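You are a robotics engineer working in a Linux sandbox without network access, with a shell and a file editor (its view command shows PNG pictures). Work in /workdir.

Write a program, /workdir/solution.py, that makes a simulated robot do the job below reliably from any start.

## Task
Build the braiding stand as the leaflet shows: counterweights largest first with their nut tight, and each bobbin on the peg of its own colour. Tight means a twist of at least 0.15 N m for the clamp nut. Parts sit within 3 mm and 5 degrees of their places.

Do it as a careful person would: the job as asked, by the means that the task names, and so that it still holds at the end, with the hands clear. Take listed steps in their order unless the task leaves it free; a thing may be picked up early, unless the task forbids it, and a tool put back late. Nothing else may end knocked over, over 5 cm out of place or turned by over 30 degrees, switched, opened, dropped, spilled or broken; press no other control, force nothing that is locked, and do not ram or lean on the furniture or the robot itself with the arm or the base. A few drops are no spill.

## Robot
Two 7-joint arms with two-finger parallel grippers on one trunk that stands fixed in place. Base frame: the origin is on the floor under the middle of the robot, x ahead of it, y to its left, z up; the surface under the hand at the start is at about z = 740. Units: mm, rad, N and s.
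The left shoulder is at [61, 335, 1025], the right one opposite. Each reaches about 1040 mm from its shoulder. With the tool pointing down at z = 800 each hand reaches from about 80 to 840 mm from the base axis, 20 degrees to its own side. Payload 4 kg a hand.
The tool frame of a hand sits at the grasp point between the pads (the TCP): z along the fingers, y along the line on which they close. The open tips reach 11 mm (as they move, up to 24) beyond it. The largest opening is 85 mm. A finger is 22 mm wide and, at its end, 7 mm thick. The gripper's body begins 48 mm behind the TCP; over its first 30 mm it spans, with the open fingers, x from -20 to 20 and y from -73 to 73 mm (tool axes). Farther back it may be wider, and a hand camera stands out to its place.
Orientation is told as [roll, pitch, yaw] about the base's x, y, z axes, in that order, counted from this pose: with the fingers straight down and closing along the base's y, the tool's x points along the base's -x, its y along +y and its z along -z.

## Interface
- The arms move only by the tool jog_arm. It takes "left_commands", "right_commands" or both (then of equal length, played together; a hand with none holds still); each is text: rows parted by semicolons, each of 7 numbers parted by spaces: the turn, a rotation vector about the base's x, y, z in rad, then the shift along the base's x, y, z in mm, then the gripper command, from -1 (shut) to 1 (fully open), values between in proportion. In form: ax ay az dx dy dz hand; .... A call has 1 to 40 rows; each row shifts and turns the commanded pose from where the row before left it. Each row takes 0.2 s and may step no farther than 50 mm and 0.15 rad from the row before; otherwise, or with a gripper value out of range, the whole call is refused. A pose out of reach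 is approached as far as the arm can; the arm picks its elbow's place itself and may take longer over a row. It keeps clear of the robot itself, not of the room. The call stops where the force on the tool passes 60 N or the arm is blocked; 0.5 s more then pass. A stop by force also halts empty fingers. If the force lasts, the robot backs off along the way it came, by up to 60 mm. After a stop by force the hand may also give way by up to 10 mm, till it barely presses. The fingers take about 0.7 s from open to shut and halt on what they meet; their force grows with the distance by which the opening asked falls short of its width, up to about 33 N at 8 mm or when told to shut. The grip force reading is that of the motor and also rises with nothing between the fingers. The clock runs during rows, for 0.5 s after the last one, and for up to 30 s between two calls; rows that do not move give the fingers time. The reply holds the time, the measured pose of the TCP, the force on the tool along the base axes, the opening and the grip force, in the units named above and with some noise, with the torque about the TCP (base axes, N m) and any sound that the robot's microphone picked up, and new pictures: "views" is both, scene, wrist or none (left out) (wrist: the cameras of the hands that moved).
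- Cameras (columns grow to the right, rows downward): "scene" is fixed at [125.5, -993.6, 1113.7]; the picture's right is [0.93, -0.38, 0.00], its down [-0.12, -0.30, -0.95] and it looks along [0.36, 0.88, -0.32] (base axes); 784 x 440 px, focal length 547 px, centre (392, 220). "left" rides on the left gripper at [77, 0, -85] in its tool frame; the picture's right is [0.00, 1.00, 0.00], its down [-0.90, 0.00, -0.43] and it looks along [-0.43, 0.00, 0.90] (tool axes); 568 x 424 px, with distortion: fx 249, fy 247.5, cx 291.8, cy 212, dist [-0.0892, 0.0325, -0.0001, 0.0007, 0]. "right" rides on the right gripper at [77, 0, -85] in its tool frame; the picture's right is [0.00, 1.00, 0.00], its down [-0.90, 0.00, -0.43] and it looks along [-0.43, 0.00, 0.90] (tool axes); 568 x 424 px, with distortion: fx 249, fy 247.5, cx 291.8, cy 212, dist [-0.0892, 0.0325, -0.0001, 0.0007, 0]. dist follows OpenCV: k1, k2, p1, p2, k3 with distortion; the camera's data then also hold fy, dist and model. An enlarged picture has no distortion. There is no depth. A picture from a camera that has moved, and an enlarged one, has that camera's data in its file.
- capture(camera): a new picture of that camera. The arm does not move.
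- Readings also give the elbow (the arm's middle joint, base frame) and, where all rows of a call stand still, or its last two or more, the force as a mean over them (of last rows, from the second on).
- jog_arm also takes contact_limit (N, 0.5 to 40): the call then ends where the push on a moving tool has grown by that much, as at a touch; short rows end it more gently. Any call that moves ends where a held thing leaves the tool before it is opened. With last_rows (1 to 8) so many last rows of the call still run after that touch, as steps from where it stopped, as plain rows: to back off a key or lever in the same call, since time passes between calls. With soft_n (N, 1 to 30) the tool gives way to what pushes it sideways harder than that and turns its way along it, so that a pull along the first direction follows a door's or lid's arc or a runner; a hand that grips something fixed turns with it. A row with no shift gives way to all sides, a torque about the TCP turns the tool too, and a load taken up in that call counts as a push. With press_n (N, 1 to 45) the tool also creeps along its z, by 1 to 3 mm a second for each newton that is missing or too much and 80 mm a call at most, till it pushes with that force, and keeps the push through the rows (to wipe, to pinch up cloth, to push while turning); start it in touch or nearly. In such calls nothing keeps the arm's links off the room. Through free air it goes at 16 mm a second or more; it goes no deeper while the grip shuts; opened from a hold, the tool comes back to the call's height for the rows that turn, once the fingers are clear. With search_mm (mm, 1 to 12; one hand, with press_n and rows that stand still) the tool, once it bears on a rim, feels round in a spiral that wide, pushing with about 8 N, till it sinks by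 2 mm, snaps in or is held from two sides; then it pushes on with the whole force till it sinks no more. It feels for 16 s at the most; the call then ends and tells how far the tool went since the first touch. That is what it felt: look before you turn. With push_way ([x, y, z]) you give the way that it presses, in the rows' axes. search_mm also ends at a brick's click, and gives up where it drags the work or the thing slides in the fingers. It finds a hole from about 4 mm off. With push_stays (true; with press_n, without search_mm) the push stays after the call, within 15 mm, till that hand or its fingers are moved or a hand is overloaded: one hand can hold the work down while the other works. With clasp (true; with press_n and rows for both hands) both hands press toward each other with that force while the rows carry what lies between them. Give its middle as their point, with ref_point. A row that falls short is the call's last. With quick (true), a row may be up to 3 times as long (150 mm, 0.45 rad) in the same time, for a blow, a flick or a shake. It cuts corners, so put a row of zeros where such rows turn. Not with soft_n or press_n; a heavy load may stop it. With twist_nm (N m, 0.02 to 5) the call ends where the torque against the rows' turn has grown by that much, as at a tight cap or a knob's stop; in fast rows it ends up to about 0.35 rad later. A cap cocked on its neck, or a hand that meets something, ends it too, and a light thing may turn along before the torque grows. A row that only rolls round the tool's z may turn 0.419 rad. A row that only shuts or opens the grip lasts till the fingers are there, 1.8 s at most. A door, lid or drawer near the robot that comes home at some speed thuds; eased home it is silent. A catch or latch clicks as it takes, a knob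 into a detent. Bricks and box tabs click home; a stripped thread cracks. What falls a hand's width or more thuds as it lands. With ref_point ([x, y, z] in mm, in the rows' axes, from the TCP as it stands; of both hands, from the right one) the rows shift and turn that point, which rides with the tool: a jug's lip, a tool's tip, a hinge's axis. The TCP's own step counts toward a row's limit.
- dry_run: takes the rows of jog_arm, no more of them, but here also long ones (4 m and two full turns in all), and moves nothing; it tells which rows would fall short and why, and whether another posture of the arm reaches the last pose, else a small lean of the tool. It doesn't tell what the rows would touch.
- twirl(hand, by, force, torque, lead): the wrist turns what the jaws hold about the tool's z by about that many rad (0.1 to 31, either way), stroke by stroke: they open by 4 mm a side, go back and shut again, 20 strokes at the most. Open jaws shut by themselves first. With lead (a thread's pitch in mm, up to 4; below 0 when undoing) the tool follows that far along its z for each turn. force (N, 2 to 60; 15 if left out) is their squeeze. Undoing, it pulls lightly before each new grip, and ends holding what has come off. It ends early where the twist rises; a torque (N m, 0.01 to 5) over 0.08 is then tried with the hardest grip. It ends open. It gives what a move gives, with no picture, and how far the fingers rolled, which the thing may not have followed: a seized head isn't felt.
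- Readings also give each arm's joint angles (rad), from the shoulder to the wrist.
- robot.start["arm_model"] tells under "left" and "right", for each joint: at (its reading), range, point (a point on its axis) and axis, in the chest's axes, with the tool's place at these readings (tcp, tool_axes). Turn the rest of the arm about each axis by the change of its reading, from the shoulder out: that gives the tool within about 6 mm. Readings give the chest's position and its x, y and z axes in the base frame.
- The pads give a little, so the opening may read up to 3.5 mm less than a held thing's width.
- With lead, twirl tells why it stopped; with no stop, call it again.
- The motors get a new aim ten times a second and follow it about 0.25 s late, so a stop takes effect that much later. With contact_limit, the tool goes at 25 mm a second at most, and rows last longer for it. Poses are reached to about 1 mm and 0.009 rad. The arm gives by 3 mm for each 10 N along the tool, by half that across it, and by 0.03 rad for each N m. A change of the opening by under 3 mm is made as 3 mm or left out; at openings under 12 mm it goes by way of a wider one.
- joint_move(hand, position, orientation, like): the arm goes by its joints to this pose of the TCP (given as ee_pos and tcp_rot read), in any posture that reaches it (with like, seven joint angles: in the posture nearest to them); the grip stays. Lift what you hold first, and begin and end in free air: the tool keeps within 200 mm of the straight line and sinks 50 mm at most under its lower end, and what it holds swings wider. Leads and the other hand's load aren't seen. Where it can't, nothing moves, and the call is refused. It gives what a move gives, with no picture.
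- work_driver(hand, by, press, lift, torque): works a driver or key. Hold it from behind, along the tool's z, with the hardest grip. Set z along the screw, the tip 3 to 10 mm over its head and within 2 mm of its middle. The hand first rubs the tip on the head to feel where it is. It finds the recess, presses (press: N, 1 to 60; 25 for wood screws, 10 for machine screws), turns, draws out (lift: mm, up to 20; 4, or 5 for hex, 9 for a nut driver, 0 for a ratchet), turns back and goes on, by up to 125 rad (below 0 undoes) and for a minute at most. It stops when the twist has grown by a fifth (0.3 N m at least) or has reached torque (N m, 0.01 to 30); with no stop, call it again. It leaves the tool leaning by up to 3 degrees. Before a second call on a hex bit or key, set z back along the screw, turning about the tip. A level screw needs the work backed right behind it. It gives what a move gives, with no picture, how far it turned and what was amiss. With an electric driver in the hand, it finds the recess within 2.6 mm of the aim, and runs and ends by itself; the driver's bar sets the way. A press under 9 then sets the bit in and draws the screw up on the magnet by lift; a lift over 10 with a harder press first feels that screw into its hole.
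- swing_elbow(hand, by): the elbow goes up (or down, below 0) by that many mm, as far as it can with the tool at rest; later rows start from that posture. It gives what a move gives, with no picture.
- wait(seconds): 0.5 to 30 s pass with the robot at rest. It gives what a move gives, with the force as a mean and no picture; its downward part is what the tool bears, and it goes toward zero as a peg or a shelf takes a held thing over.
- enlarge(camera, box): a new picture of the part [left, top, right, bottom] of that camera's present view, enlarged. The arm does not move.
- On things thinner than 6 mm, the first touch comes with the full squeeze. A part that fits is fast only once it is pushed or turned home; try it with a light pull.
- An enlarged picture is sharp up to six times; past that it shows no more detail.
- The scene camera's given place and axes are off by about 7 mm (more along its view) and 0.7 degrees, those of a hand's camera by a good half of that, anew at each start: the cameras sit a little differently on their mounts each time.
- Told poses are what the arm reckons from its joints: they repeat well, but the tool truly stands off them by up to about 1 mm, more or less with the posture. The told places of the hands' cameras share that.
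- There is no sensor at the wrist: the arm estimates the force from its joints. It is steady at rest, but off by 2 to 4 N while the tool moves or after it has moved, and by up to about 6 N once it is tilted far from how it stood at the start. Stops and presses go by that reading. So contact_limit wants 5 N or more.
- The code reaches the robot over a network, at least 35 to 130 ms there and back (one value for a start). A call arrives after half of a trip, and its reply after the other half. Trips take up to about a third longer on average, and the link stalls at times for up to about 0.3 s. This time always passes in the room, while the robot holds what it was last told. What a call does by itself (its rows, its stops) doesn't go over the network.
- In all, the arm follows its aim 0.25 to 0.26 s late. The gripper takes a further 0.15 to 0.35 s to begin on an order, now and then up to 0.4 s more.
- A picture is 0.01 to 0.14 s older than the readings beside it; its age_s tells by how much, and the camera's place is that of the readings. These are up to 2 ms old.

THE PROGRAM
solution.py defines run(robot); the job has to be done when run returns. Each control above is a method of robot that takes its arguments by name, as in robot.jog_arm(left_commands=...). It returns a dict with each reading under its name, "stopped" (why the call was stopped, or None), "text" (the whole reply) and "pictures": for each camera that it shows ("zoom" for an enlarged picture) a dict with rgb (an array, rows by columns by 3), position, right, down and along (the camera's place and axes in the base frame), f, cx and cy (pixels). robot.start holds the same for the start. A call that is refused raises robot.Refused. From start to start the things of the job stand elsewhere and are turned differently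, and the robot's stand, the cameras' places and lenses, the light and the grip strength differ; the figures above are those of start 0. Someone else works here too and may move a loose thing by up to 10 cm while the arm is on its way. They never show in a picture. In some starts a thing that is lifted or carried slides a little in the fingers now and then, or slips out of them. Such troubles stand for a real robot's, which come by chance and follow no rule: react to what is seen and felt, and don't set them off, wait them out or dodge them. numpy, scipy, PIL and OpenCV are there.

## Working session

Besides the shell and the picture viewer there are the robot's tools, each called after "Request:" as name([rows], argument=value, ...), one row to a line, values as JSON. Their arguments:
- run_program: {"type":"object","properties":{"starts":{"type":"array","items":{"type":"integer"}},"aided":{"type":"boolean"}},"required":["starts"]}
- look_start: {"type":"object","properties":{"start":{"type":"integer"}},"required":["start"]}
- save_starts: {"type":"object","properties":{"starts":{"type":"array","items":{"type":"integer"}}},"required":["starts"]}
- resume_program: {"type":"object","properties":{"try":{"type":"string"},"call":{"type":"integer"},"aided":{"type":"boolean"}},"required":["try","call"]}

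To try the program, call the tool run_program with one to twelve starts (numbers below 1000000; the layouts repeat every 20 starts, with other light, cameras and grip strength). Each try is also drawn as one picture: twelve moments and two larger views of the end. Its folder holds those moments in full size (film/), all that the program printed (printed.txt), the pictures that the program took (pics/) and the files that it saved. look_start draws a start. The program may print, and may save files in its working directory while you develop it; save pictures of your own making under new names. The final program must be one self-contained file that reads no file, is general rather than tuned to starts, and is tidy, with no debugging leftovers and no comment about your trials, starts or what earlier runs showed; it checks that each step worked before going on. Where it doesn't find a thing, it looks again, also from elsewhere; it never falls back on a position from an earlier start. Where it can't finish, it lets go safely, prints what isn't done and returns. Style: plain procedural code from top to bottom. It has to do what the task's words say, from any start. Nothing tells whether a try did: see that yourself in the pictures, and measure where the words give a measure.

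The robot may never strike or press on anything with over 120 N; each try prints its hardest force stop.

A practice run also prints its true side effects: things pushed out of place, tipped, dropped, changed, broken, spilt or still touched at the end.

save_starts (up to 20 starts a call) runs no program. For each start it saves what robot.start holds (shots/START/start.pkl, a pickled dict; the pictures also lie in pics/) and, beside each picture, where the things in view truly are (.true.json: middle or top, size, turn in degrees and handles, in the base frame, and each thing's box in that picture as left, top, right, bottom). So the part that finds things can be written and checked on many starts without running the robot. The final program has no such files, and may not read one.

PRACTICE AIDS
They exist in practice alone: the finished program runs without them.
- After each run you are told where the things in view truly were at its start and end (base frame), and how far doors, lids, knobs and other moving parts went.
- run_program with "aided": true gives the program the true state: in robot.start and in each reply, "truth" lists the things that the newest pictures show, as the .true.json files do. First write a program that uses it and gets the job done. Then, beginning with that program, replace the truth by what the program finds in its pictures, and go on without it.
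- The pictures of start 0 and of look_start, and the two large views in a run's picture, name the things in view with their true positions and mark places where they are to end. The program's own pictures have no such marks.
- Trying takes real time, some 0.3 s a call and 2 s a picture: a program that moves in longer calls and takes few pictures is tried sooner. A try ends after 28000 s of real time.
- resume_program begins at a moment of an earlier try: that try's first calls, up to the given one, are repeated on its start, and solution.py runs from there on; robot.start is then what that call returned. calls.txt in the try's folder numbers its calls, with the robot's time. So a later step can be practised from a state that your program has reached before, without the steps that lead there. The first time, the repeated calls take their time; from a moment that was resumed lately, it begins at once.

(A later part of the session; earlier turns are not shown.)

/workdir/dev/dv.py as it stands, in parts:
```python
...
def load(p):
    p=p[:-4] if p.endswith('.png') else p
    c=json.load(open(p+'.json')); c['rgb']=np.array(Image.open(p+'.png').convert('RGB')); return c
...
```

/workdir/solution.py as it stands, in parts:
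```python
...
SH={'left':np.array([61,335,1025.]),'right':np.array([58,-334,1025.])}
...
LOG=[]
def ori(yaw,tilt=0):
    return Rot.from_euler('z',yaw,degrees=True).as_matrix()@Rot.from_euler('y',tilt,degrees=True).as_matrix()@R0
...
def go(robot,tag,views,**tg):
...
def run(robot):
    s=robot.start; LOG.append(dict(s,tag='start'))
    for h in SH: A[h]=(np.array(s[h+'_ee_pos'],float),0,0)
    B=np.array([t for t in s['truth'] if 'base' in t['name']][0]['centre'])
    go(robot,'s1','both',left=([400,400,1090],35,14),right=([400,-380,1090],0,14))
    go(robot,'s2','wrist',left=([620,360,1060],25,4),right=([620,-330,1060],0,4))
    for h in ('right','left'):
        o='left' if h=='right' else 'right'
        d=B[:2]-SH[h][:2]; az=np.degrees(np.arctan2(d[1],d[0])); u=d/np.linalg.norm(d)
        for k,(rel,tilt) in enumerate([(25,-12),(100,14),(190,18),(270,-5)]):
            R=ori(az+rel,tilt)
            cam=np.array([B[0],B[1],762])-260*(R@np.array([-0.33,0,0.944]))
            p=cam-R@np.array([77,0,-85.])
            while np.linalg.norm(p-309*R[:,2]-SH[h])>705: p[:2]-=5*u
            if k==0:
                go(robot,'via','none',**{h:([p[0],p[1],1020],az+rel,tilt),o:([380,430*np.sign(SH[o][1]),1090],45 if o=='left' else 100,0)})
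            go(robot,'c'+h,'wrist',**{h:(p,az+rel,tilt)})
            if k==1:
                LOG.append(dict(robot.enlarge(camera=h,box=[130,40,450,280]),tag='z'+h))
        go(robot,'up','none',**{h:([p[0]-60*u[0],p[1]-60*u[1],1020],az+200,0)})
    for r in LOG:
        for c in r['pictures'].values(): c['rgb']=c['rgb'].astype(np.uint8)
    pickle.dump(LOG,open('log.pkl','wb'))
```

```bash
cd /workdir; cat > /tmp/t.py <<'E'
import pickle,numpy as np
for s in (0,16):
    L=pickle.load(open(f'runs/006_start{s}/log.pkl','rb'))
    for r in L:
        for h,t in r.get('tg',{}).items():
            print(s,r['tag'],h[0],np.round(t[0]),round(t[1]),t[2],r[h+'_ee_pos'],r[h+'_joint angles'],r[h+'_elbow'])
        if r['tag']=='cright' and s==0: print([l for l in r['text'].split('\n') if not l.startswith(('left_','right_','chest','t:'))][:-1] if 'truth' not in r['text'] else '')
E
python3 /tmp/t.py | cut -c1-400
```

```text
0 s1 l [ 400  400 1090] 35 14 [400.9, 398.7, 1089.9] [-0.588, 0.288, -0.429, 1.436, 0.012, 1.667, 2.691] [154.0, 400.0, 1429.1]
0 s1 r [ 400 -380 1090] 0 14 [400.1, -380.0, 1089.6] [-0.916, 0.644, -1.484, 1.421, 0.524, 1.852, 2.63] [201.8, -533.0, 1365.0]
0 s2 l [ 620  360 1060] 25 4 [620.1, 359.6, 1060.4] [-0.23, 0.726, -0.431, 0.806, 0.246, 1.716, 2.621] [327.8, 399.1, 1340.9]
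0 s2 r [ 620 -330 1060] 0 4 [619.8, -330.0, 1059.4] [-0.353, 0.904, -1.203, 0.791, 0.826, 1.874, 2.74] [363.1, -452.0, 1290.0]
0 via r [ 418. -121. 1020.] 58 -12 [417.3, -120.6, 1019.4] [-0.504, 0.757, -1.702, 1.768, 0.812, 1.318, 2.848] [303.0, -478.1, 1335.1]
0 via l [ 380.  430. 1090.] 45 0 [380.5, 429.8, 1090.4] [-0.654, 0.075, -0.375, 1.644, 0.026, 1.429, 2.635] [79.9, 352.0, 1444.9]
0 cright r [ 418. -121.  917.] 58 -12 [417.4, -120.5, 916.6] [-0.438, 0.853, -1.518, 1.969, 0.995, 1.086, 2.714] [337.8, -472.9, 1306.1]
[]
0 cright r [419. -63. 920.] 133 14 [417.0, -90.1, 917.3] [-0.026, 1.442, -2.054, 1.723, 1.347, 2.047, 3.061] [476.2, -355.9, 1084.0]
['right hand out of reach, approached as far as the arm can: row 6 (row 6: joint 6, 7 at its end (1 is at the shoulder); short by 4.0 mm and 0.105 rad)']
0 cright r [ 410. -113.  917.] 223 18 [415.7, -90.3, 918.0] [-0.026, 1.44, -2.053, 1.728, 1.344, 2.047, 3.065] [476.1, -356.0, 1084.9]
['right hand out of reach, approached as far as the arm can: row 1 (row 1: joint 6, 7 at its end (1 is at the shoulder); short by 4.0 mm and 0.14 rad)']
0 cright r [428. -66. 921.] 303 -5 [414.9, -90.2, 917.9] [-0.026, 1.44, -2.053, 1.73, 1.342, 2.046, 3.061] [476.1, -355.1, 1086.0]
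['right hand out of reach, approached as far as the arm can: row 1 (row 1: joint 6, 7 at its end (1 is at the shoulder); short by 5.0 mm and 0.122 rad)']
0 up r [ 377.  -99. 1020.] 233 0 [364.7, -122.5, 1016.9] [-0.33, 0.93, -1.897, 1.78, 0.902, 1.641, 2.025] [370.9, -451.1, 1281.1]
0 via l [ 401.  -69. 1020.] -23 -12 [402.8, -68.1, 1020.2] [0.421, 0.532, -0.82, 1.428, 0.559, 1.215, 2.236] [255.1, 251.0, 1390.0]
0 via r [ 380. -430. 1090.] 100 0 [367.4, -453.8, 1086.8] [-1.447, 0.613, -1.841, 1.681, 0.648, 1.637, 0.908] [76.1, -567.2, 1371.8]
0 cleft l [401. -69. 917.] -23 -12 [402.0, -67.3, 917.9] [0.456, 0.63, -0.744, 1.623, 0.675, 0.96, 2.101] [282.1, 229.1, 1366.9]
0 cleft l [459. -61. 920.] 52 14 [459.3, -59.8, 920.9] [0.337, 0.77, -0.581, 1.281, 0.159, 1.159, 1.398] [335.9, 240.1, 1328.8]
0 cleft l [407. -60. 917.] 142 18 [409.1, -59.4, 918.1] [0.892, 0.443, 0.023, 1.787, 0.096, 0.606, -0.279] [176.9, 193.0, 1405.3]
0 cleft l [457. -70. 921.] 222 -5 [458.5, -69.5, 921.0] [0.894, 0.716, 0.297, 1.243, -0.295, 1.237, -1.295] [238.8, 117.1, 1341.0]
0 up l [ 417.  -25. 1020.] 152 0 [417.9, -24.7, 1020.8] [0.82, 0.483, 0.07, 1.3, -0.033, 1.356, -0.262] [198.2, 190.1, 1397.1]
16 s1 l [ 400  400 1090] 35 14 [400.9, 399.3, 1090.1] [-0.375, 0.26, -0.134, 1.445, -0.052, 1.665, 2.772] [158.0, 374.1, 1432.0]
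16 s1 r [ 400 -380 1090] 0 14 [399.6, -379.7, 1090.2] [-0.703, 0.363, -0.852, 1.428, 0.239, 1.716, 3.002] [166.0, -430.0, 1419.8]
16 s2 l [ 620  360 1060] 25 4 [619.9, 359.6, 1060.4] [-0.14, 0.7, -0.183, 0.812, 0.089, 1.703, 2.705] [326.9, 373.0, 1347.0]
16 s2 r [ 620 -330 1060] 0 4 [619.3, -330.2, 1060.6] [-0.26, 0.777, -0.738, 0.801, 0.48, 1.763, 2.89] [340.0, -412.0, 1327.9]
16 via r [ 595.   48. 1020.] 62 -12 [593.2, 45.4, 1019.7] [0.248, 1.309, -2.143, 0.878, 1.758, 1.96, 3.061] [456.1, -245.0, 1139.0]
16 via l [ 380.  430. 1090.] 45 0 [380.9, 429.9, 1090.2] [-0.379, 0.061, -0.075, 1.653, 0.002, 1.426, 2.662] [82.1, 344.0, 1445.1]
16 cright r [595.  48. 917.] 62 -12 [593.3, 45.4, 1019.1] [0.248, 1.311, -2.142, 0.88, 1.758, 1.958, 3.06] [457.1, -245.1, 1138.0]
16 cright r [585. 100. 920.] 137 14 [593.9, 44.6, 1018.4] [0.23, 1.29, -2.075, 0.881, 1.691, 1.922, 3.058] [455.0, -253.2, 1147.0]
16 cright r [587.  55. 917.] 227 18 [593.4, 43.7, 1018.5] [0.227, 1.29, -2.077, 0.887, 1.689, 1.922, 3.054] [456.1, -254.0, 1146.9]
16 cright r [581.  88. 921.] 307 -5 [593.4, 43.8, 1018.4] [0.227, 1.29, -2.077, 0.885, 1.689, 1.922, 3.056] [456.1, -254.0, 1146.9]
16 up r [ 533.   52. 1020.] 237 0 [546.3, 7.8, 1117.3] [0.183, 0.867, -1.529, 0.953, 1.189, 1.791, 1.803] [374.0, -283.1, 1302.0]
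16 via l [ 573.   84. 1020.] 1 -12 [574.3, 85.5, 1020.7] [0.269, 0.546, -0.401, 1.269, 0.349, 1.204, 2.429] [269.9, 277.9, 1386.1]
16 via r [ 380. -430. 1090.] 100 0 [393.9, -474.0, 1187.3] [-0.918, 0.354, -1.112, 1.197, 0.529, 1.95, 0.541] [138.0, -447.1, 1421.0]
16 cleft l [573.  84. 917.] 1 -12 [573.8, 85.1, 918.0] [0.29, 0.63, -0.349, 1.468, 0.398, 0.93, 2.353] [297.1, 265.0, 1365.9]
16 cleft l [622. 114. 920.] 76 14 [623.7, 115.1, 920.3] [0.138, 0.813, -0.215, 1.084, -0.094, 1.253, 1.562] [362.0, 293.0, 1315.1]
16 cleft l [575.  95. 917.] 166 18 [575.9, 95.7, 918.8] [0.689, 0.536, 0.347, 1.648, -0.195, 0.679, -0.033] [230.9, 197.1, 1385.0]
16 cleft l [624. 106. 921.] 246 -5 [625.6, 107.5, 921.9] [0.592, 0.862, 0.618, 1.035, -0.546, 1.403, -1.192] [331.1, 156.1, 1296.1]
16 up l [ 570.  130. 1020.] 176 0 [570.1, 131.6, 1020.9] [0.585, 0.611, 0.422, 1.121, -0.237, 1.457, -0.124] [266.0, 201.0, 1367.9]
```

```bash
cd /workdir; cat > /tmp/t.py <<'E'
import pickle,numpy as np
from PIL import Image
ims=[]
for s in (10,5):
    L=pickle.load(open(f'runs/006_start{s}/log.pkl','rb'))
    for r in L:
        if r['tag'] in('s1','s2'):
            ims+= [r['pictures'][h]['rgb'] for h in('left','right')]
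    ims+=[r['pictures']['left']['rgb'] for r in L if r['tag']=='cleft'][::2]
Image.fromarray(np.vstack([np.hstack(ims[i:i+3]) for i in range(0,12,3)])).save('/tmp/a.png')
E
python3 /tmp/t.py
```

```text
(no output)
```

View /tmp/a.png

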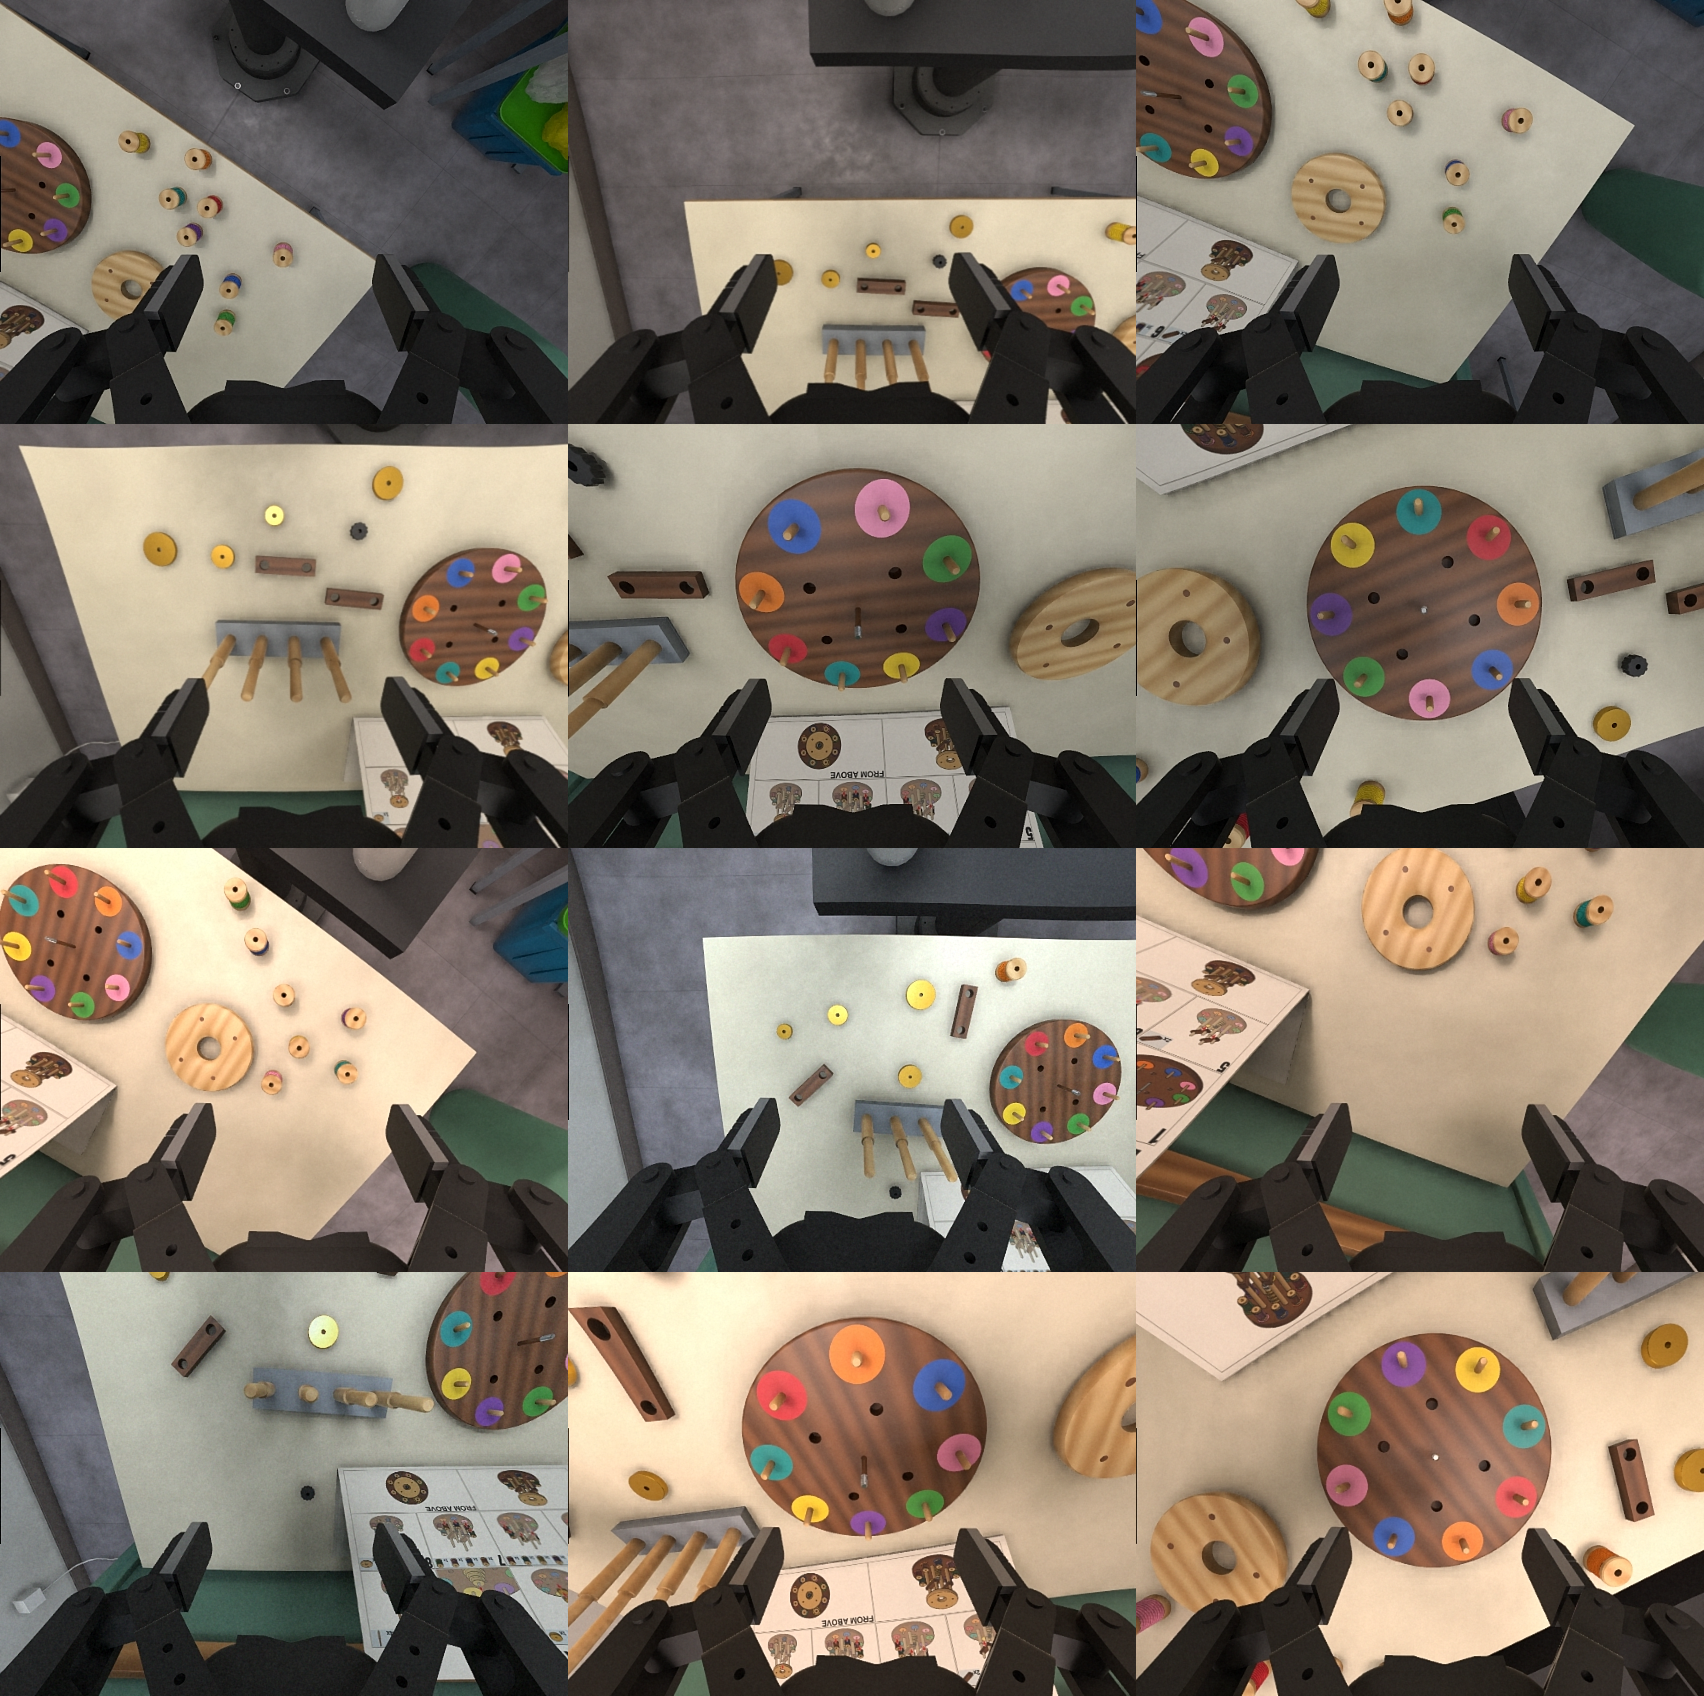

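```bash
cd /workdir; python3 - <<'E'
s=open('solution.py').read()
s=s.replace("left=([400,400,1090],35,14),right=([400,-380,1090],0,14))","left=([440,330,1090],15,10),right=([440,-330,1090],-15,10))")
s=s.replace("left=([620,360,1060],25,4),right=([620,-330,1060],0,4))","left=([min(B[0]+90,660),B[1]+330,1050],25,-4),right=([min(B[0]+90,660),B[1]-330,1050],-15,-4))")
s=s.replace("            R=ori(az+rel,tilt)\n","            rel*=np.sign(SH[h][1])\n            R=ori(az+rel,tilt)\n")
s=s.replace("45 if o=='left' else 100","45 if o=='left' else -45").replace("az+200,0","az+200*np.sign(SH[h][1]),0")
s=s.replace("""    B=np.array([t for t in s['truth'] if 'base' in t['name']][0]['centre'])\n""","").replace("    go(robot,'s2'","    B=np.array([t for t in s['truth']+LOG[-1]['truth'] if 'base' in t['name']][0]['centre'])\n    go(robot,'s2'")
open('solution.py','w').write(s)
E
cp solution.py dev/collect.py
```

```text
(no output)
```

Request:
run_program(starts=[20,21,22,23,24,25,26,27,28,29,30,31], aided=true)

```text
start 20: the program ran to its end; ended at 32 s after 16 calls; force stops 0; side effects: none; picture: runs/007_start20/film.png
truly, at the start (base frame, mm): round stand base middle [440.0, -85.0, 776.0], turned -90.0 degrees; largest counterweight middle [507.0, -518.0, 744.0], turned 157.0 degrees; large counterweight middle [424.0, -431.0, 744.0], turned 141.0 degrees; small counterweight middle [269.0, -208.0, 744.0], turned 11.0 degrees; smallest counterweight middle [413.0, -353.0, 744.0], turned 20.0 degrees; stand leg middle [569.0, -261.0, 835.0], turned -89.0 degrees; stand leg middle [570.0, -315.0, 835.0], turned -89.0 degrees; stand leg middle [570.0, -369.0, 835.0], turned -89.0 degrees; stand leg middle [571.0, -423.0, 835.0], turned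 -89.0 degrees; leg rail middle [442.0, -269.0, 747.0], turned -112.0 degrees; leg rail middle [407.0, -543.0, 747.0], turned 66.0 degrees; weighted bobbin middle [539.0, 84.0, 759.0], turned -15.0 degrees; weighted bobbin middle [354.0, 286.0, 759.0], turned -175.0 degrees; weighted bobbin middle [306.0, 458.0, 759.0], turned -111.0 degrees; weighted bobbin middle [291.0, 191.0, 759.0], turned 125.0 degrees; weighted bobbin middle [458.0, 93.0, 759.0], turned 58.0 degrees
truly, at the end (base frame, mm): round stand base middle [440.0, -85.0, 776.0], turned -90.0 degrees; largest counterweight middle [507.0, -518.0, 744.0], turned 157.0 degrees; large counterweight middle [424.0, -431.0, 744.0], turned 141.0 degrees; small counterweight middle [269.0, -208.0, 744.0], turned 11.0 degrees; smallest counterweight middle [413.0, -353.0, 744.0], turned 20.0 degrees; stand leg middle [569.0, -261.0, 835.0], turned -89.0 degrees; stand leg middle [570.0, -315.0, 835.0], turned -89.0 degrees; stand leg middle [570.0, -369.0, 835.0], turned -89.0 degrees; stand leg middle [571.0, -423.0, 835.0], turned -89.0 degrees; leg rail middle [442.0, -269.0, 747.0], turned -112.0 degrees; leg rail middle [407.0, -543.0, 747.0], turned 66.0 degrees; weighted bobbin middle [539.0, 84.0, 759.0], turned -15.0 degrees; weighted bobbin middle [354.0, 286.0, 759.0], turned -175.0 degrees; weighted bobbin middle [306.0, 458.0, 759.0], turned -111.0 degrees; weighted bobbin middle [291.0, 191.0, 759.0], turned 125.0 degrees; weighted bobbin middle [458.0, 93.0, 759.0], turned 58.0 degrees
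cright right short 26.634974627766816 None
cright right short 24.838638220115772 None
cright right short 26.835262603152678 None
up right short 26.761804473130525 None
via right short 26.956446353330794 None

start 21: the program ran to its end; ended at 35 s after 16 calls; force stops 0; side effects: none; picture: runs/007_start21/film.png
truly, at the start (base frame, mm): round stand base middle [480.0, -31.0, 776.0], turned -88.0 degrees; largest counterweight middle [376.0, -220.0, 744.0], turned 46.0 degrees; large counterweight middle [440.0, -496.0, 744.0], turned 10.0 degrees; small counterweight middle [409.0, -308.0, 744.0], turned 79.0 degrees; smallest counterweight middle [307.0, -293.0, 744.0], turned 32.0 degrees; stand leg middle [573.0, -215.0, 835.0], turned -89.0 degrees; stand leg middle [574.0, -269.0, 835.0], turned -89.0 degrees; stand leg middle [574.0, -323.0, 835.0], turned -89.0 degrees; stand leg middle [575.0, -377.0, 835.0], turned -89.0 degrees; leg rail middle [567.0, -511.0, 747.0], turned 45.0 degrees; leg rail middle [351.0, -385.0, 747.0], turned 122.0 degrees; weighted bobbin middle [321.0, 147.0, 759.0], turned -56.0 degrees; weighted bobbin middle [301.0, 428.0, 759.0], turned 175.0 degrees; weighted bobbin middle [300.0, 213.0, 759.0], turned -37.0 degrees; weighted bobbin middle [400.0, 482.0, 759.0], turned -108.0 degrees; weighted bobbin middle [399.0, 394.0, 759.0], turned 159.0 degrees
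truly, at the end (base frame, mm): round stand base middle [480.0, -31.0, 776.0], turned -88.0 degrees; largest counterweight middle [376.0, -220.0, 744.0], turned 46.0 degrees; large counterweight middle [440.0, -496.0, 744.0], turned 10.0 degrees; small counterweight middle [409.0, -308.0, 744.0], turned 79.0 degrees; smallest counterweight middle [307.0, -293.0, 744.0], turned 32.0 degrees; stand leg middle [573.0, -215.0, 835.0], turned -89.0 degrees; stand leg middle [574.0, -269.0, 835.0], turned -89.0 degrees; stand leg middle [574.0, -323.0, 835.0], turned -89.0 degrees; stand leg middle [575.0, -377.0, 835.0], turned -89.0 degrees; leg rail middle [567.0, -511.0, 747.0], turned 45.0 degrees; leg rail middle [351.0, -385.0, 747.0], turned 122.0 degrees; weighted bobbin middle [321.0, 147.0, 759.0], turned -56.0 degrees; weighted bobbin middle [301.0, 428.0, 759.0], turned 175.0 degrees; weighted bobbin middle [300.0, 213.0, 759.0], turned -37.0 degrees; weighted bobbin middle [326.0, 345.0, 759.0], turned -9.0 degrees; weighted bobbin middle [267.0, 305.0, 759.0], turned 77.0 degrees

start 22: the program ran to its end; ended at 34 s after 16 calls; force stops 0; side effects: none; picture: runs/007_start22/film.png
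truly, at the start (base frame, mm): round stand base middle [582.0, -93.0, 776.0], turned -88.0 degrees; largest counterweight middle [459.0, -279.0, 744.0], turned 34.0 degrees; large counterweight middle [553.0, -274.0, 744.0], turned 122.0 degrees; small counterweight middle [448.0, -445.0, 744.0], turned -101.0 degrees; smallest counterweight middle [631.0, -268.0, 744.0], turned 41.0 degrees; stand leg middle [739.0, -273.0, 835.0], turned -92.0 degrees; stand leg middle [737.0, -327.0, 835.0], turned -92.0 degrees; stand leg middle [736.0, -381.0, 835.0], turned -92.0 degrees; stand leg middle [734.0, -435.0, 835.0], turned -92.0 degrees; leg rail middle [528.0, -555.0, 747.0], turned -32.0 degrees; leg rail middle [599.0, -354.0, 747.0], turned -109.0 degrees; weighted bobbin middle [748.0, 11.0, 759.0], turned 174.0 degrees; weighted bobbin middle [494.0, 183.0, 759.0], turned 41.0 degrees; weighted bobbin middle [668.0, 341.0, 759.0], turned 155.0 degrees; weighted bobbin middle [564.0, 100.0, 759.0], turned 66.0 degrees; weighted bobbin middle [555.0, 340.0, 759.0], turned -173.0 degrees
truly, at the end (base frame, mm): round stand base middle [582.0, -93.0, 776.0], turned -88.0 degrees; largest counterweight middle [459.0, -279.0, 744.0], turned 34.0 degrees; large counterweight middle [553.0, -274.0, 744.0], turned 122.0 degrees; small counterweight middle [448.0, -445.0, 744.0], turned -101.0 degrees; smallest counterweight middle [631.0, -268.0, 744.0], turned 41.0 degrees; stand leg middle [739.0, -273.0, 835.0], turned -92.0 degrees; stand leg middle [737.0, -327.0, 835.0], turned -92.0 degrees; stand leg middle [736.0, -381.0, 835.0], turned -92.0 degrees; stand leg middle [734.0, -435.0, 835.0], turned -92.0 degrees; leg rail middle [528.0, -555.0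, 747.0], turned -32.0 degrees; leg rail middle [599.0, -354.0, 747.0], turned -109.0 degrees; weighted bobbin middle [494.0, 183.0, 759.0], turned 41.0 degrees; weighted bobbin middle [668.0, 341.0, 759.0], turned 155.0 degrees; weighted bobbin middle [564.0, 100.0, 759.0], turned 66.0 degrees; weighted bobbin middle [555.0, 340.0, 759.0], turned -173.0 degrees; weighted bobbin middle [414.0, -113.0, 759.0], turned 165.0 degrees
cright right short 42.55328989590256 None
cright right short 9.917728851391209 None
cright right short 41.71649879077382 None
up right short 41.758109099490284 None
via right short 41.59939903412069 None

start 23: the program ran to its end; ended at 37 s after 16 calls; force stops 0; side effects: none; picture: runs/007_start23/film.png
truly, at the start (base frame, mm): round stand base middle [524.0, -96.0, 776.0], turned -91.0 degrees; largest counterweight middle [541.0, -505.0, 744.0], turned -178.0 degrees; large counterweight middle [351.0, -450.0, 744.0], turned 156.0 degrees; small counterweight middle [409.0, -280.0, 744.0], turned -20.0 degrees; smallest counterweight middle [423.0, -396.0, 744.0], turned 54.0 degrees; stand leg middle [639.0, -290.0, 835.0], turned -72.0 degrees; stand leg middle [656.0, -341.0, 835.0], turned -72.0 degrees; stand leg middle [672.0, -392.0, 835.0], turned -72.0 degrees; stand leg middle [689.0, -444.0, 835.0], turned -72.0 degrees; leg rail middle [422.0, -546.0, 747.0], turned -99.0 degrees; leg rail middle [521.0, -349.0, 747.0], turned 94.0 degrees; weighted bobbin middle [699.0, -13.0, 759.0], turned 4.0 degrees; weighted bobbin middle [370.0, 341.0, 759.0], turned -1.0 degrees; weighted bobbin middle [320.0, 208.0, 759.0], turned -148.0 degrees; weighted bobbin middle [538.0, 183.0, 759.0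], turned 33.0 degrees; weighted bobbin middle [452.0, 96.0, 759.0], turned -63.0 degrees
truly, at the end (base frame, mm): round stand base middle [524.0, -96.0, 776.0], turned -91.0 degrees; largest counterweight middle [541.0, -505.0, 744.0], turned -178.0 degrees; large counterweight middle [351.0, -450.0, 744.0], turned 156.0 degrees; small counterweight middle [409.0, -280.0, 744.0], turned -20.0 degrees; smallest counterweight middle [423.0, -396.0, 744.0], turned 54.0 degrees; stand leg middle [639.0, -290.0, 835.0], turned -72.0 degrees; stand leg middle [656.0, -341.0, 835.0], turned -72.0 degrees; stand leg middle [672.0, -392.0, 835.0], turned -72.0 degrees; stand leg middle [689.0, -444.0, 835.0], turned -72.0 degrees; leg rail middle [422.0, -546.0, 747.0], turned -99.0 degrees; leg rail middle [521.0, -349.0, 747.0], turned 94.0 degrees; weighted bobbin middle [699.0, -13.0, 759.0], turned 4.0 degrees; weighted bobbin middle [370.0, 341.0, 759.0], turned -1.0 degrees; weighted bobbin middle [320.0, 208.0, 759.0], turned -148.0 degrees; weighted bobbin middle [538.0, 183.0, 759.0], turned 33.0 degrees; weighted bobbin middle [452.0, 96.0, 759.0], turned -63.0 degrees

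start 24: the program ran to its end; ended at 35 s after 16 calls; force stops 0; side effects: none; picture: runs/007_start24/film.png
truly, at the start (base frame, mm): round stand base middle [498.0, -55.0, 776.0], turned 176.0 degrees; largest counterweight middle [399.0, -350.0, 744.0], turned 170.0 degrees; large counterweight middle [419.0, -505.0, 744.0], turned 75.0 degrees; small counterweight middle [403.0, -260.0, 744.0], turned 85.0 degrees; smallest counterweight middle [356.0, -443.0, 744.0], turned 88.0 degrees; stand leg middle [695.0, -131.0, 835.0], turned -88.0 degrees; stand leg middle [697.0, -185.0, 835.0], turned -88.0 degrees; stand leg middle [698.0, -239.0, 835.0], turned -88.0 degrees; stand leg middle [700.0, -293.0, 835.0], turned -88.0 degrees; leg rail middle [522.0, -479.0, 747.0], turned -63.0 degrees; leg rail middle [589.0, -296.0, 747.0], turned -170.0 degrees; weighted bobbin middle [439.0, 168.0, 759.0], turned 142.0 degrees; weighted bobbin middle [466.0, 294.0, 759.0], turned 7.0 degrees; weighted bobbin middle [480.0, 477.0, 759.0], turned 96.0 degrees; weighted bobbin middle [604.0, 423.0, 759.0], turned -64.0 degrees; weighted bobbin middle [508.0, 129.0, 759.0], turned 19.0 degrees
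truly, at the end (base frame, mm): round stand base middle [498.0, -55.0, 776.0], turned 176.0 degrees; largest counterweight middle [399.0, -350.0, 744.0], turned 170.0 degrees; large counterweight middle [419.0, -505.0, 744.0], turned 75.0 degrees; small counterweight middle [403.0, -260.0, 744.0], turned 85.0 degrees; smallest counterweight middle [356.0, -443.0, 744.0], turned 88.0 degrees; stand leg middle [695.0, -131.0, 835.0], turned -88.0 degrees; stand leg middle [697.0, -185.0, 835.0], turned -88.0 degrees; stand leg middle [698.0, -239.0, 835.0], turned -88.0 degrees; stand leg middle [700.0, -293.0, 835.0], turned -88.0 degrees; leg rail middle [522.0, -479.0, 747.0], turned -63.0 degrees; leg rail middle [589.0, -296.0, 747.0], turned -170.0 degrees; weighted bobbin middle [439.0, 168.0, 759.0], turned 142.0 degrees; weighted bobbin middle [466.0, 294.0, 759.0], turned 7.0 degrees; weighted bobbin middle [480.0, 477.0, 759.0], turned 96.0 degrees; weighted bobbin middle [604.0, 423.0, 759.0], turned -64.0 degrees; weighted bobbin middle [508.0, 129.0, 759.0], turned 19.0 degrees

start 25: the program ran to its end; ended at 37 s after 16 calls; force stops 0; side effects: none; picture: runs/007_start25/film.png
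truly, at the start (base frame, mm): round stand base middle [483.0, -4.0, 776.0], turned -167.0 degrees; largest counterweight middle [319.0, -274.0, 744.0], turned -121.0 degrees; large counterweight middle [470.0, -287.0, 744.0], turned -58.0 degrees; small counterweight middle [356.0, -421.0, 744.0], turned -175.0 degrees; smallest counterweight middle [385.0, -520.0, 744.0], turned 24.0 degrees; stand leg middle [562.0, -207.0, 835.0], turned -94.0 degrees; stand leg middle [558.0, -260.0, 835.0], turned -94.0 degrees; stand leg middle [554.0, -314.0, 835.0], turned -94.0 degrees; stand leg middle [550.0, -368.0, 835.0], turned -94.0 degrees; leg rail middle [489.0, -474.0, 747.0], turned -137.0 degrees; leg rail middle [348.0, -194.0, 747.0], turned -99.0 degrees; weighted bobbin middle [346.0, 339.0, 759.0], turned -72.0 degrees; weighted bobbin middle [391.0, 504.0, 759.0], turned 146.0 degrees; weighted bobbin middle [403.0, 410.0, 759.0], turned 47.0 degrees; weighted bobbin middle [308.0, 457.0, 759.0], turned -131.0 degrees; weighted bobbin middle [257.0, 184.0, 759.0], turned -178.0 degrees
truly, at the end (base frame, mm): round stand base middle [483.0, -4.0, 776.0], turned -167.0 degrees; largest counterweight middle [319.0, -274.0, 744.0], turned -121.0 degrees; large counterweight middle [470.0, -287.0, 744.0], turned -58.0 degrees; small counterweight middle [356.0, -421.0, 744.0], turned -175.0 degrees; smallest counterweight middle [385.0, -520.0, 744.0], turned 24.0 degrees; stand leg middle [562.0, -207.0, 835.0], turned -94.0 degrees; stand leg middle [558.0, -260.0, 835.0], turned -94.0 degrees; stand leg middle [554.0, -314.0, 835.0], turned -94.0 degrees; stand leg middle [550.0, -368.0, 835.0], turned -94.0 degrees; leg rail middle [489.0,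 -474.0, 747.0], turned -137.0 degrees; leg rail middle [348.0, -194.0, 747.0], turned -99.0 degrees; weighted bobbin middle [346.0, 339.0, 759.0], turned -72.0 degrees; weighted bobbin middle [257.0, 184.0, 759.0], turned -178.0 degrees; weighted bobbin middle [483.0, 409.0, 759.0], turned 149.0 degrees; weighted bobbin middle [301.0, 252.0, 759.0], turned 141.0 degrees; weighted bobbin middle [275.0, -122.0, 759.0], turned -105.0 degrees

start 26: the program ran to its end; ended at 33 s after 16 calls; force stops 0; side effects: none; picture: runs/007_start26/film.png
truly, at the start (base frame, mm): round stand base middle [533.0, 70.0, 776.0], turned -93.0 degrees; largest counterweight middle [544.0, -180.0, 744.0], turned 15.0 degrees; large counterweight middle [378.0, -384.0, 744.0], turned 35.0 degrees; small counterweight middle [398.0, -184.0, 744.0], turned 101.0 degrees; smallest counterweight middle [396.0, -111.0, 744.0], turned -91.0 degrees; stand leg middle [647.0, -111.0, 835.0], turned -91.0 degrees; stand leg middle [646.0, -164.0, 835.0], turned -91.0 degrees; stand leg middle [645.0, -218.0, 835.0], turned -91.0 degrees; stand leg middle [643.0, -272.0, 835.0], turned -91.0 degrees; leg rail middle [409.0, -273.0, 747.0], turned 93.0 degrees; leg rail middle [633.0, -354.0, 747.0], turned -74.0 degrees; weighted bobbin middle [502.0, 585.0, 759.0], turned -122.0 degrees; weighted bobbin middle [360.0, 401.0, 759.0], turned -175.0 degrees; weighted bobbin middle [530.0, 471.0, 759.0], turned -59.0 degrees; weighted bobbin middle [340.0, 84.0, 759.0], turned -172.0 degrees; weighted bobbin middle [474.0, 353.0, 759.0], turned 152.0 degrees
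truly, at the end (base frame, mm): round stand base middle [533.0, 70.0, 776.0], turned -93.0 degrees; largest counterweight middle [544.0, -180.0, 744.0], turned 15.0 degrees; large counterweight middle [378.0, -384.0, 744.0], turned 35.0 degrees; small counterweight middle [398.0, -184.0, 744.0], turned 101.0 degrees; smallest counterweight middle [396.0, -111.0, 744.0], turned -91.0 degrees; stand leg middle [647.0, -111.0, 835.0], turned -91.0 degrees; stand leg middle [646.0, -164.0, 835.0], turned -91.0 degrees; stand leg middle [645.0, -218.0, 835.0], turned -91.0 degrees; stand leg middle [643.0, -272.0, 835.0], turned -91.0 degrees; leg rail middle [409.0, -273.0, 747.0], turned 93.0 degrees; leg rail middle [633.0, -354.0, 747.0], turned -74.0 degrees; weighted bobbin middle [502.0, 585.0, 759.0], turned -122.0 degrees; weighted bobbin middle [530.0, 471.0, 759.0], turned -59.0 degrees; weighted bobbin middle [340.0, 84.0, 759.0], turned -172.0 degrees; weighted bobbin middle [411.0, 260.0, 759.0], turned 137.0 degrees; weighted bobbin middle [489.0, 270.0, 759.0], turned -25.0 degrees

start 27: the program ran to its end; ended at 35 s after 16 calls; force stops 0; side effects: none; picture: runs/007_start27/film.png
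truly, at the start (base frame, mm): round stand base middle [496.0, -86.0, 776.0], turned -90.0 degrees; largest counterweight middle [484.0, -447.0, 744.0], turned 146.0 degrees; large counterweight middle [318.0, -425.0, 744.0], turned -12.0 degrees; small counterweight middle [327.0, -236.0, 744.0], turned 46.0 degrees; smallest counterweight middle [331.0, -334.0, 744.0], turned -96.0 degrees; stand leg middle [634.0, -299.0, 835.0], turned -94.0 degrees; stand leg middle [631.0, -353.0, 835.0], turned -94.0 degrees; stand leg middle [627.0, -407.0, 835.0], turned -94.0 degrees; stand leg middle [624.0, -461.0, 835.0], turned -94.0 degrees; leg rail middle [478.0, -544.0, 747.0], turned 51.0 degrees; leg rail middle [437.0, -301.0, 747.0], turned 66.0 degrees; weighted bobbin middle [354.0, 122.0, 759.0], turned 134.0 degrees; weighted bobbin middle [323.0, 35.0, 759.0], turned -87.0 degrees; weighted bobbin middle [326.0, 191.0, 759.0], turned 141.0 degrees; weighted bobbin middle [382.0, 293.0, 759.0], turned 3.0 degrees; weighted bobbin middle [388.0, 371.0, 759.0], turned -154.0 degrees
truly, at the end (base frame, mm): round stand base middle [496.0, -86.0, 776.0], turned -90.0 degrees; largest counterweight middle [484.0, -447.0, 744.0], turned 146.0 degrees; large counterweight middle [318.0, -425.0, 744.0], turned -12.0 degrees; small counterweight middle [327.0, -236.0, 744.0], turned 46.0 degrees; smallest counterweight middle [331.0, -334.0, 744.0], turned -96.0 degrees; stand leg middle [634.0, -299.0, 835.0], turned -94.0 degrees; stand leg middle [631.0, -353.0, 835.0], turned -94.0 degrees; stand leg middle [627.0, -407.0, 835.0], turned -94.0 degrees; stand leg middle [624.0, -461.0, 835.0], turned -94.0 degrees; leg rail middle [478.0, -544.0, 747.0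], turned 51.0 degrees; leg rail middle [437.0, -301.0, 747.0], turned 66.0 degrees; weighted bobbin middle [354.0, 122.0, 759.0], turned 134.0 degrees; weighted bobbin middle [323.0, 35.0, 759.0], turned -87.0 degrees; weighted bobbin middle [326.0, 191.0, 759.0], turned 141.0 degrees; weighted bobbin middle [382.0, 293.0, 759.0], turned 3.0 degrees; weighted bobbin middle [388.0, 371.0, 759.0], turned -154.0 degrees
cright right short 33.793163694499256 None
cright right short 18.349952687430683 None
cright right short 33.08099356230227 None
up right short 33.07456362625558 None
via right short 33.65115154047478 None

start 28: the program ran to its end; ended at 39 s after 16 calls; force stops 0; side effects: none; picture: runs/007_start28/film.png
truly, at the start (base frame, mm): round stand base middle [540.0, -85.0, 776.0], turned -90.0 degrees; largest counterweight middle [522.0, -485.0, 744.0], turned -5.0 degrees; large counterweight middle [566.0, -400.0, 744.0], turned -106.0 degrees; small counterweight middle [409.0, -525.0, 744.0], turned 57.0 degrees; smallest counterweight middle [740.0, -295.0, 744.0], turned -131.0 degrees; stand leg middle [660.0, -299.0, 835.0], turned -91.0 degrees; stand leg middle [659.0, -353.0, 835.0], turned -91.0 degrees; stand leg middle [657.0, -407.0, 835.0], turned -91.0 degrees; stand leg middle [656.0, -461.0, 835.0], turned -91.0 degrees; leg rail middle [415.0, -284.0, 747.0], turned -96.0 degrees; leg rail middle [400.0, -391.0, 747.0], turned -112.0 degrees; weighted bobbin middle [471.0, 81.0, 759.0], turned 176.0 degrees; weighted bobbin middle [461.0, 151.0, 759.0], turned 167.0 degrees; weighted bobbin middle [435.0, 310.0, 759.0], turned -155.0 degrees; weighted bobbin middle [516.0, 353.0, 759.0], turned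 58.0 degrees; weighted bobbin middle [398.0, 204.0, 759.0], turned -58.0 degrees
truly, at the end (base frame, mm): round stand base middle [540.0, -85.0, 776.0], turned -90.0 degrees; largest counterweight middle [522.0, -485.0, 744.0], turned -5.0 degrees; large counterweight middle [566.0, -400.0, 744.0], turned -106.0 degrees; small counterweight middle [409.0, -525.0, 744.0], turned 57.0 degrees; smallest counterweight middle [740.0, -295.0, 744.0], turned -131.0 degrees; stand leg middle [660.0, -299.0, 835.0], turned -91.0 degrees; stand leg middle [659.0, -353.0, 835.0], turned -91.0 degrees; stand leg middle [657.0, -407.0, 835.0], turned -91.0 degrees; stand leg middle [656.0, -461.0, 835.0], turned -91.0 degrees; leg rail middle [415.0, -284.0, 747.0], turned -96.0 degrees; leg rail middle [400.0, -391.0, 747.0], turned -112.0 degrees; weighted bobbin middle [471.0, 81.0, 759.0], turned 176.0 degrees; weighted bobbin middle [461.0, 151.0, 759.0], turned 167.0 degrees; weighted bobbin middle [516.0, 353.0, 759.0], turned 58.0 degrees; weighted bobbin middle [398.0, 204.0, 759.0], turned -58.0 degrees; weighted bobbin middle [453.0, 409.0, 759.0], turned -86.0 degrees

start 29: the program ran to its end; ended at 35 s after 16 calls; force stops 0; side effects: none; picture: runs/007_start29/film.png
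truly, at the start (base frame, mm): round stand base middle [506.0, 82.0, 776.0], turned -89.0 degrees; largest counterweight middle [639.0, -333.0, 744.0], turned -117.0 degrees; large counterweight middle [441.0, -335.0, 744.0], turned 40.0 degrees; small counterweight middle [519.0, -368.0, 744.0], turned 111.0 degrees; smallest counterweight middle [462.0, -105.0, 744.0], turned -24.0 degrees; stand leg middle [621.0, -91.0, 835.0], turned -82.0 degrees; stand leg middle [628.0, -145.0, 835.0], turned -82.0 degrees; stand leg middle [636.0, -198.0, 835.0], turned -82.0 degrees; stand leg middle [643.0, -252.0, 835.0], turned -82.0 degrees; leg rail middle [478.0, -251.0, 747.0], turned -70.0 degrees; leg rail middle [314.0, 15.0, 747.0], turned -164.0 degrees; weighted bobbin middle [429.0, 356.0, 759.0], turned 91.0 degrees; weighted bobbin middle [366.0, 259.0, 759.0], turned 146.0 degrees; weighted bobbin middle [429.0, 532.0, 759.0], turned 19.0 degrees; weighted bobbin middle [347.0, 521.0, 759.0], turned -146.0 degrees; weighted bobbin middle [607.0, 572.0, 759.0], turned 49.0 degrees
truly, at the end (base frame, mm): round stand base middle [506.0, 82.0, 776.0], turned -89.0 degrees; largest counterweight middle [639.0, -333.0, 744.0], turned -117.0 degrees; large counterweight middle [441.0, -335.0, 744.0], turned 40.0 degrees; small counterweight middle [519.0, -368.0, 744.0], turned 111.0 degrees; smallest counterweight middle [462.0, -105.0, 744.0], turned -24.0 degrees; stand leg middle [621.0, -91.0, 835.0], turned -82.0 degrees; stand leg middle [628.0, -145.0, 835.0], turned -82.0 degrees; stand leg middle [636.0, -198.0, 835.0], turned -82.0 degrees; stand leg middle [643.0, -252.0, 835.0], turned -82.0 degrees; leg rail middle [478.0, -251.0, 747.0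], turned -70.0 degrees; leg rail middle [314.0, 15.0, 747.0], turned -164.0 degrees; weighted bobbin middle [429.0, 356.0, 759.0], turned 91.0 degrees; weighted bobbin middle [366.0, 259.0, 759.0], turned 146.0 degrees; weighted bobbin middle [429.0, 532.0, 759.0], turned 19.0 degrees; weighted bobbin middle [347.0, 521.0, 759.0], turned -146.0 degrees; weighted bobbin middle [607.0, 572.0, 759.0], turned 49.0 degrees

start 30: the program ran to its end; ended at 37 s after 16 calls; force stops 0; side effects: none; picture: runs/007_start30/film.png
truly, at the start (base frame, mm): round stand base middle [679.0, -16.0, 776.0], turned -84.0 degrees; largest counterweight middle [557.0, -536.0, 744.0], turned -52.0 degrees; large counterweight middle [467.0, -189.0, 744.0], turned -155.0 degrees; small counterweight middle [571.0, -437.0, 744.0], turned -39.0 degrees; smallest counterweight middle [512.0, -355.0, 744.0], turned -129.0 degrees; stand leg middle [712.0, -272.0, 835.0], turned -92.0 degrees; stand leg middle [710.0, -326.0, 835.0], turned -92.0 degrees; stand leg middle [708.0, -380.0, 835.0], turned -92.0 degrees; stand leg middle [707.0, -434.0, 835.0], turned -92.0 degrees; leg rail middle [586.0, -339.0, 747.0], turned -4.0 degrees; leg rail middle [639.0, -226.0, 747.0], turned -6.0 degrees; weighted bobbin middle [500.0, 298.0, 759.0], turned -121.0 degrees; weighted bobbin middle [525.0, 234.0, 759.0], turned -110.0 degrees; weighted bobbin middle [479.0, 129.0, 759.0], turned -35.0 degrees; weighted bobbin middle [566.0, 294.0, 759.0], turned -87.0 degrees; weighted bobbin middle [687.0, 443.0, 759.0], turned -77.0 degrees
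truly, at the end (base frame, mm): round stand base middle [679.0, -16.0, 776.0], turned -84.0 degrees; largest counterweight middle [557.0, -536.0, 744.0], turned -52.0 degrees; large counterweight middle [467.0, -189.0, 744.0], turned -155.0 degrees; small counterweight middle [571.0, -437.0, 744.0], turned -39.0 degrees; smallest counterweight middle [512.0, -355.0, 744.0], turned -129.0 degrees; stand leg middle [712.0, -272.0, 835.0], turned -92.0 degrees; stand leg middle [710.0, -326.0, 835.0], turned -92.0 degrees; stand leg middle [708.0, -380.0, 835.0], turned -92.0 degrees; stand leg middle [707.0, -434.0, 835.0], turned -92.0 degrees; leg rail middle [586.0, -339.0, 747.0], turned -4.0 degrees; leg rail middle [639.0, -226.0, 747.0], turned -6.0 degrees; weighted bobbin middle [500.0, 298.0, 759.0], turned -121.0 degrees; weighted bobbin middle [525.0, 234.0, 759.0], turned -110.0 degrees; weighted bobbin middle [479.0, 129.0, 759.0], turned -35.0 degrees; weighted bobbin middle [566.0, 294.0, 759.0], turned -87.0 degrees; weighted bobbin middle [687.0, 443.0, 759.0], turned -77.0 degrees

start 31: the program ran to its end; ended at 31 s after 16 calls; force stops 0; side effects: none; picture: runs/007_start31/film.png
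truly, at the start (base frame, mm): round stand base middle [479.0, -57.0, 776.0], turned -82.0 degrees; largest counterweight middle [256.0, -68.0, 744.0], turned -2.0 degrees; large counterweight middle [271.0, -158.0, 744.0], turned -65.0 degrees; small counterweight middle [377.0, -288.0, 744.0], turned 35.0 degrees; smallest counterweight middle [253.0, -338.0, 744.0], turned 51.0 degrees; stand leg middle [596.0, -292.0, 835.0], turned -111.0 degrees; stand leg middle [576.0, -342.0, 835.0], turned -111.0 degrees; stand leg middle [556.0, -392.0, 835.0], turned -111.0 degrees; stand leg middle [536.0, -443.0, 835.0], turned -111.0 degrees; leg rail middle [315.0, -537.0, 747.0], turned -73.0 degrees; leg rail middle [373.0, -379.0, 747.0], turned 118.0 degrees; weighted bobbin middle [492.0, 272.0, 759.0], turned 16.0 degrees; weighted bobbin middle [482.0, 133.0, 759.0], turned -138.0 degrees; weighted bobbin middle [295.0, 76.0, 759.0], turned 160.0 degrees; weighted bobbin middle [413.0, 435.0, 759.0], turned -32.0 degrees; weighted bobbin middle [288.0, 438.0, 759.0], turned 139.0 degrees
truly, at the end (base frame, mm): round stand base middle [479.0, -57.0, 776.0], turned -82.0 degrees; largest counterweight middle [256.0, -68.0, 744.0], turned -2.0 degrees; large counterweight middle [271.0, -158.0, 744.0], turned -65.0 degrees; small counterweight middle [377.0, -288.0, 744.0], turned 35.0 degrees; smallest counterweight middle [253.0, -338.0, 744.0], turned 51.0 degrees; stand leg middle [596.0, -292.0, 835.0], turned -111.0 degrees; stand leg middle [576.0, -342.0, 835.0], turned -111.0 degrees; stand leg middle [556.0, -392.0, 835.0], turned -111.0 degrees; stand leg middle [536.0, -443.0, 835.0], turned -111.0 degrees; leg rail middle [315.0, -537.0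, 747.0], turned -73.0 degrees; leg rail middle [373.0, -379.0, 747.0], turned 118.0 degrees; weighted bobbin middle [492.0, 272.0, 759.0], turned 16.0 degrees; weighted bobbin middle [482.0, 133.0, 759.0], turned -138.0 degrees; weighted bobbin middle [295.0, 76.0, 759.0], turned 160.0 degrees; weighted bobbin middle [413.0, 435.0, 759.0], turned -32.0 degrees; weighted bobbin middle [288.0, 438.0, 759.0], turned 139.0 degrees
cright right short 32.71466862030355 None
cright right short 18.338677251162682 None
cright right short 32.522656545082235 None
up right short 32.44633210171389 None
via right short 32.87810821808335 None
```

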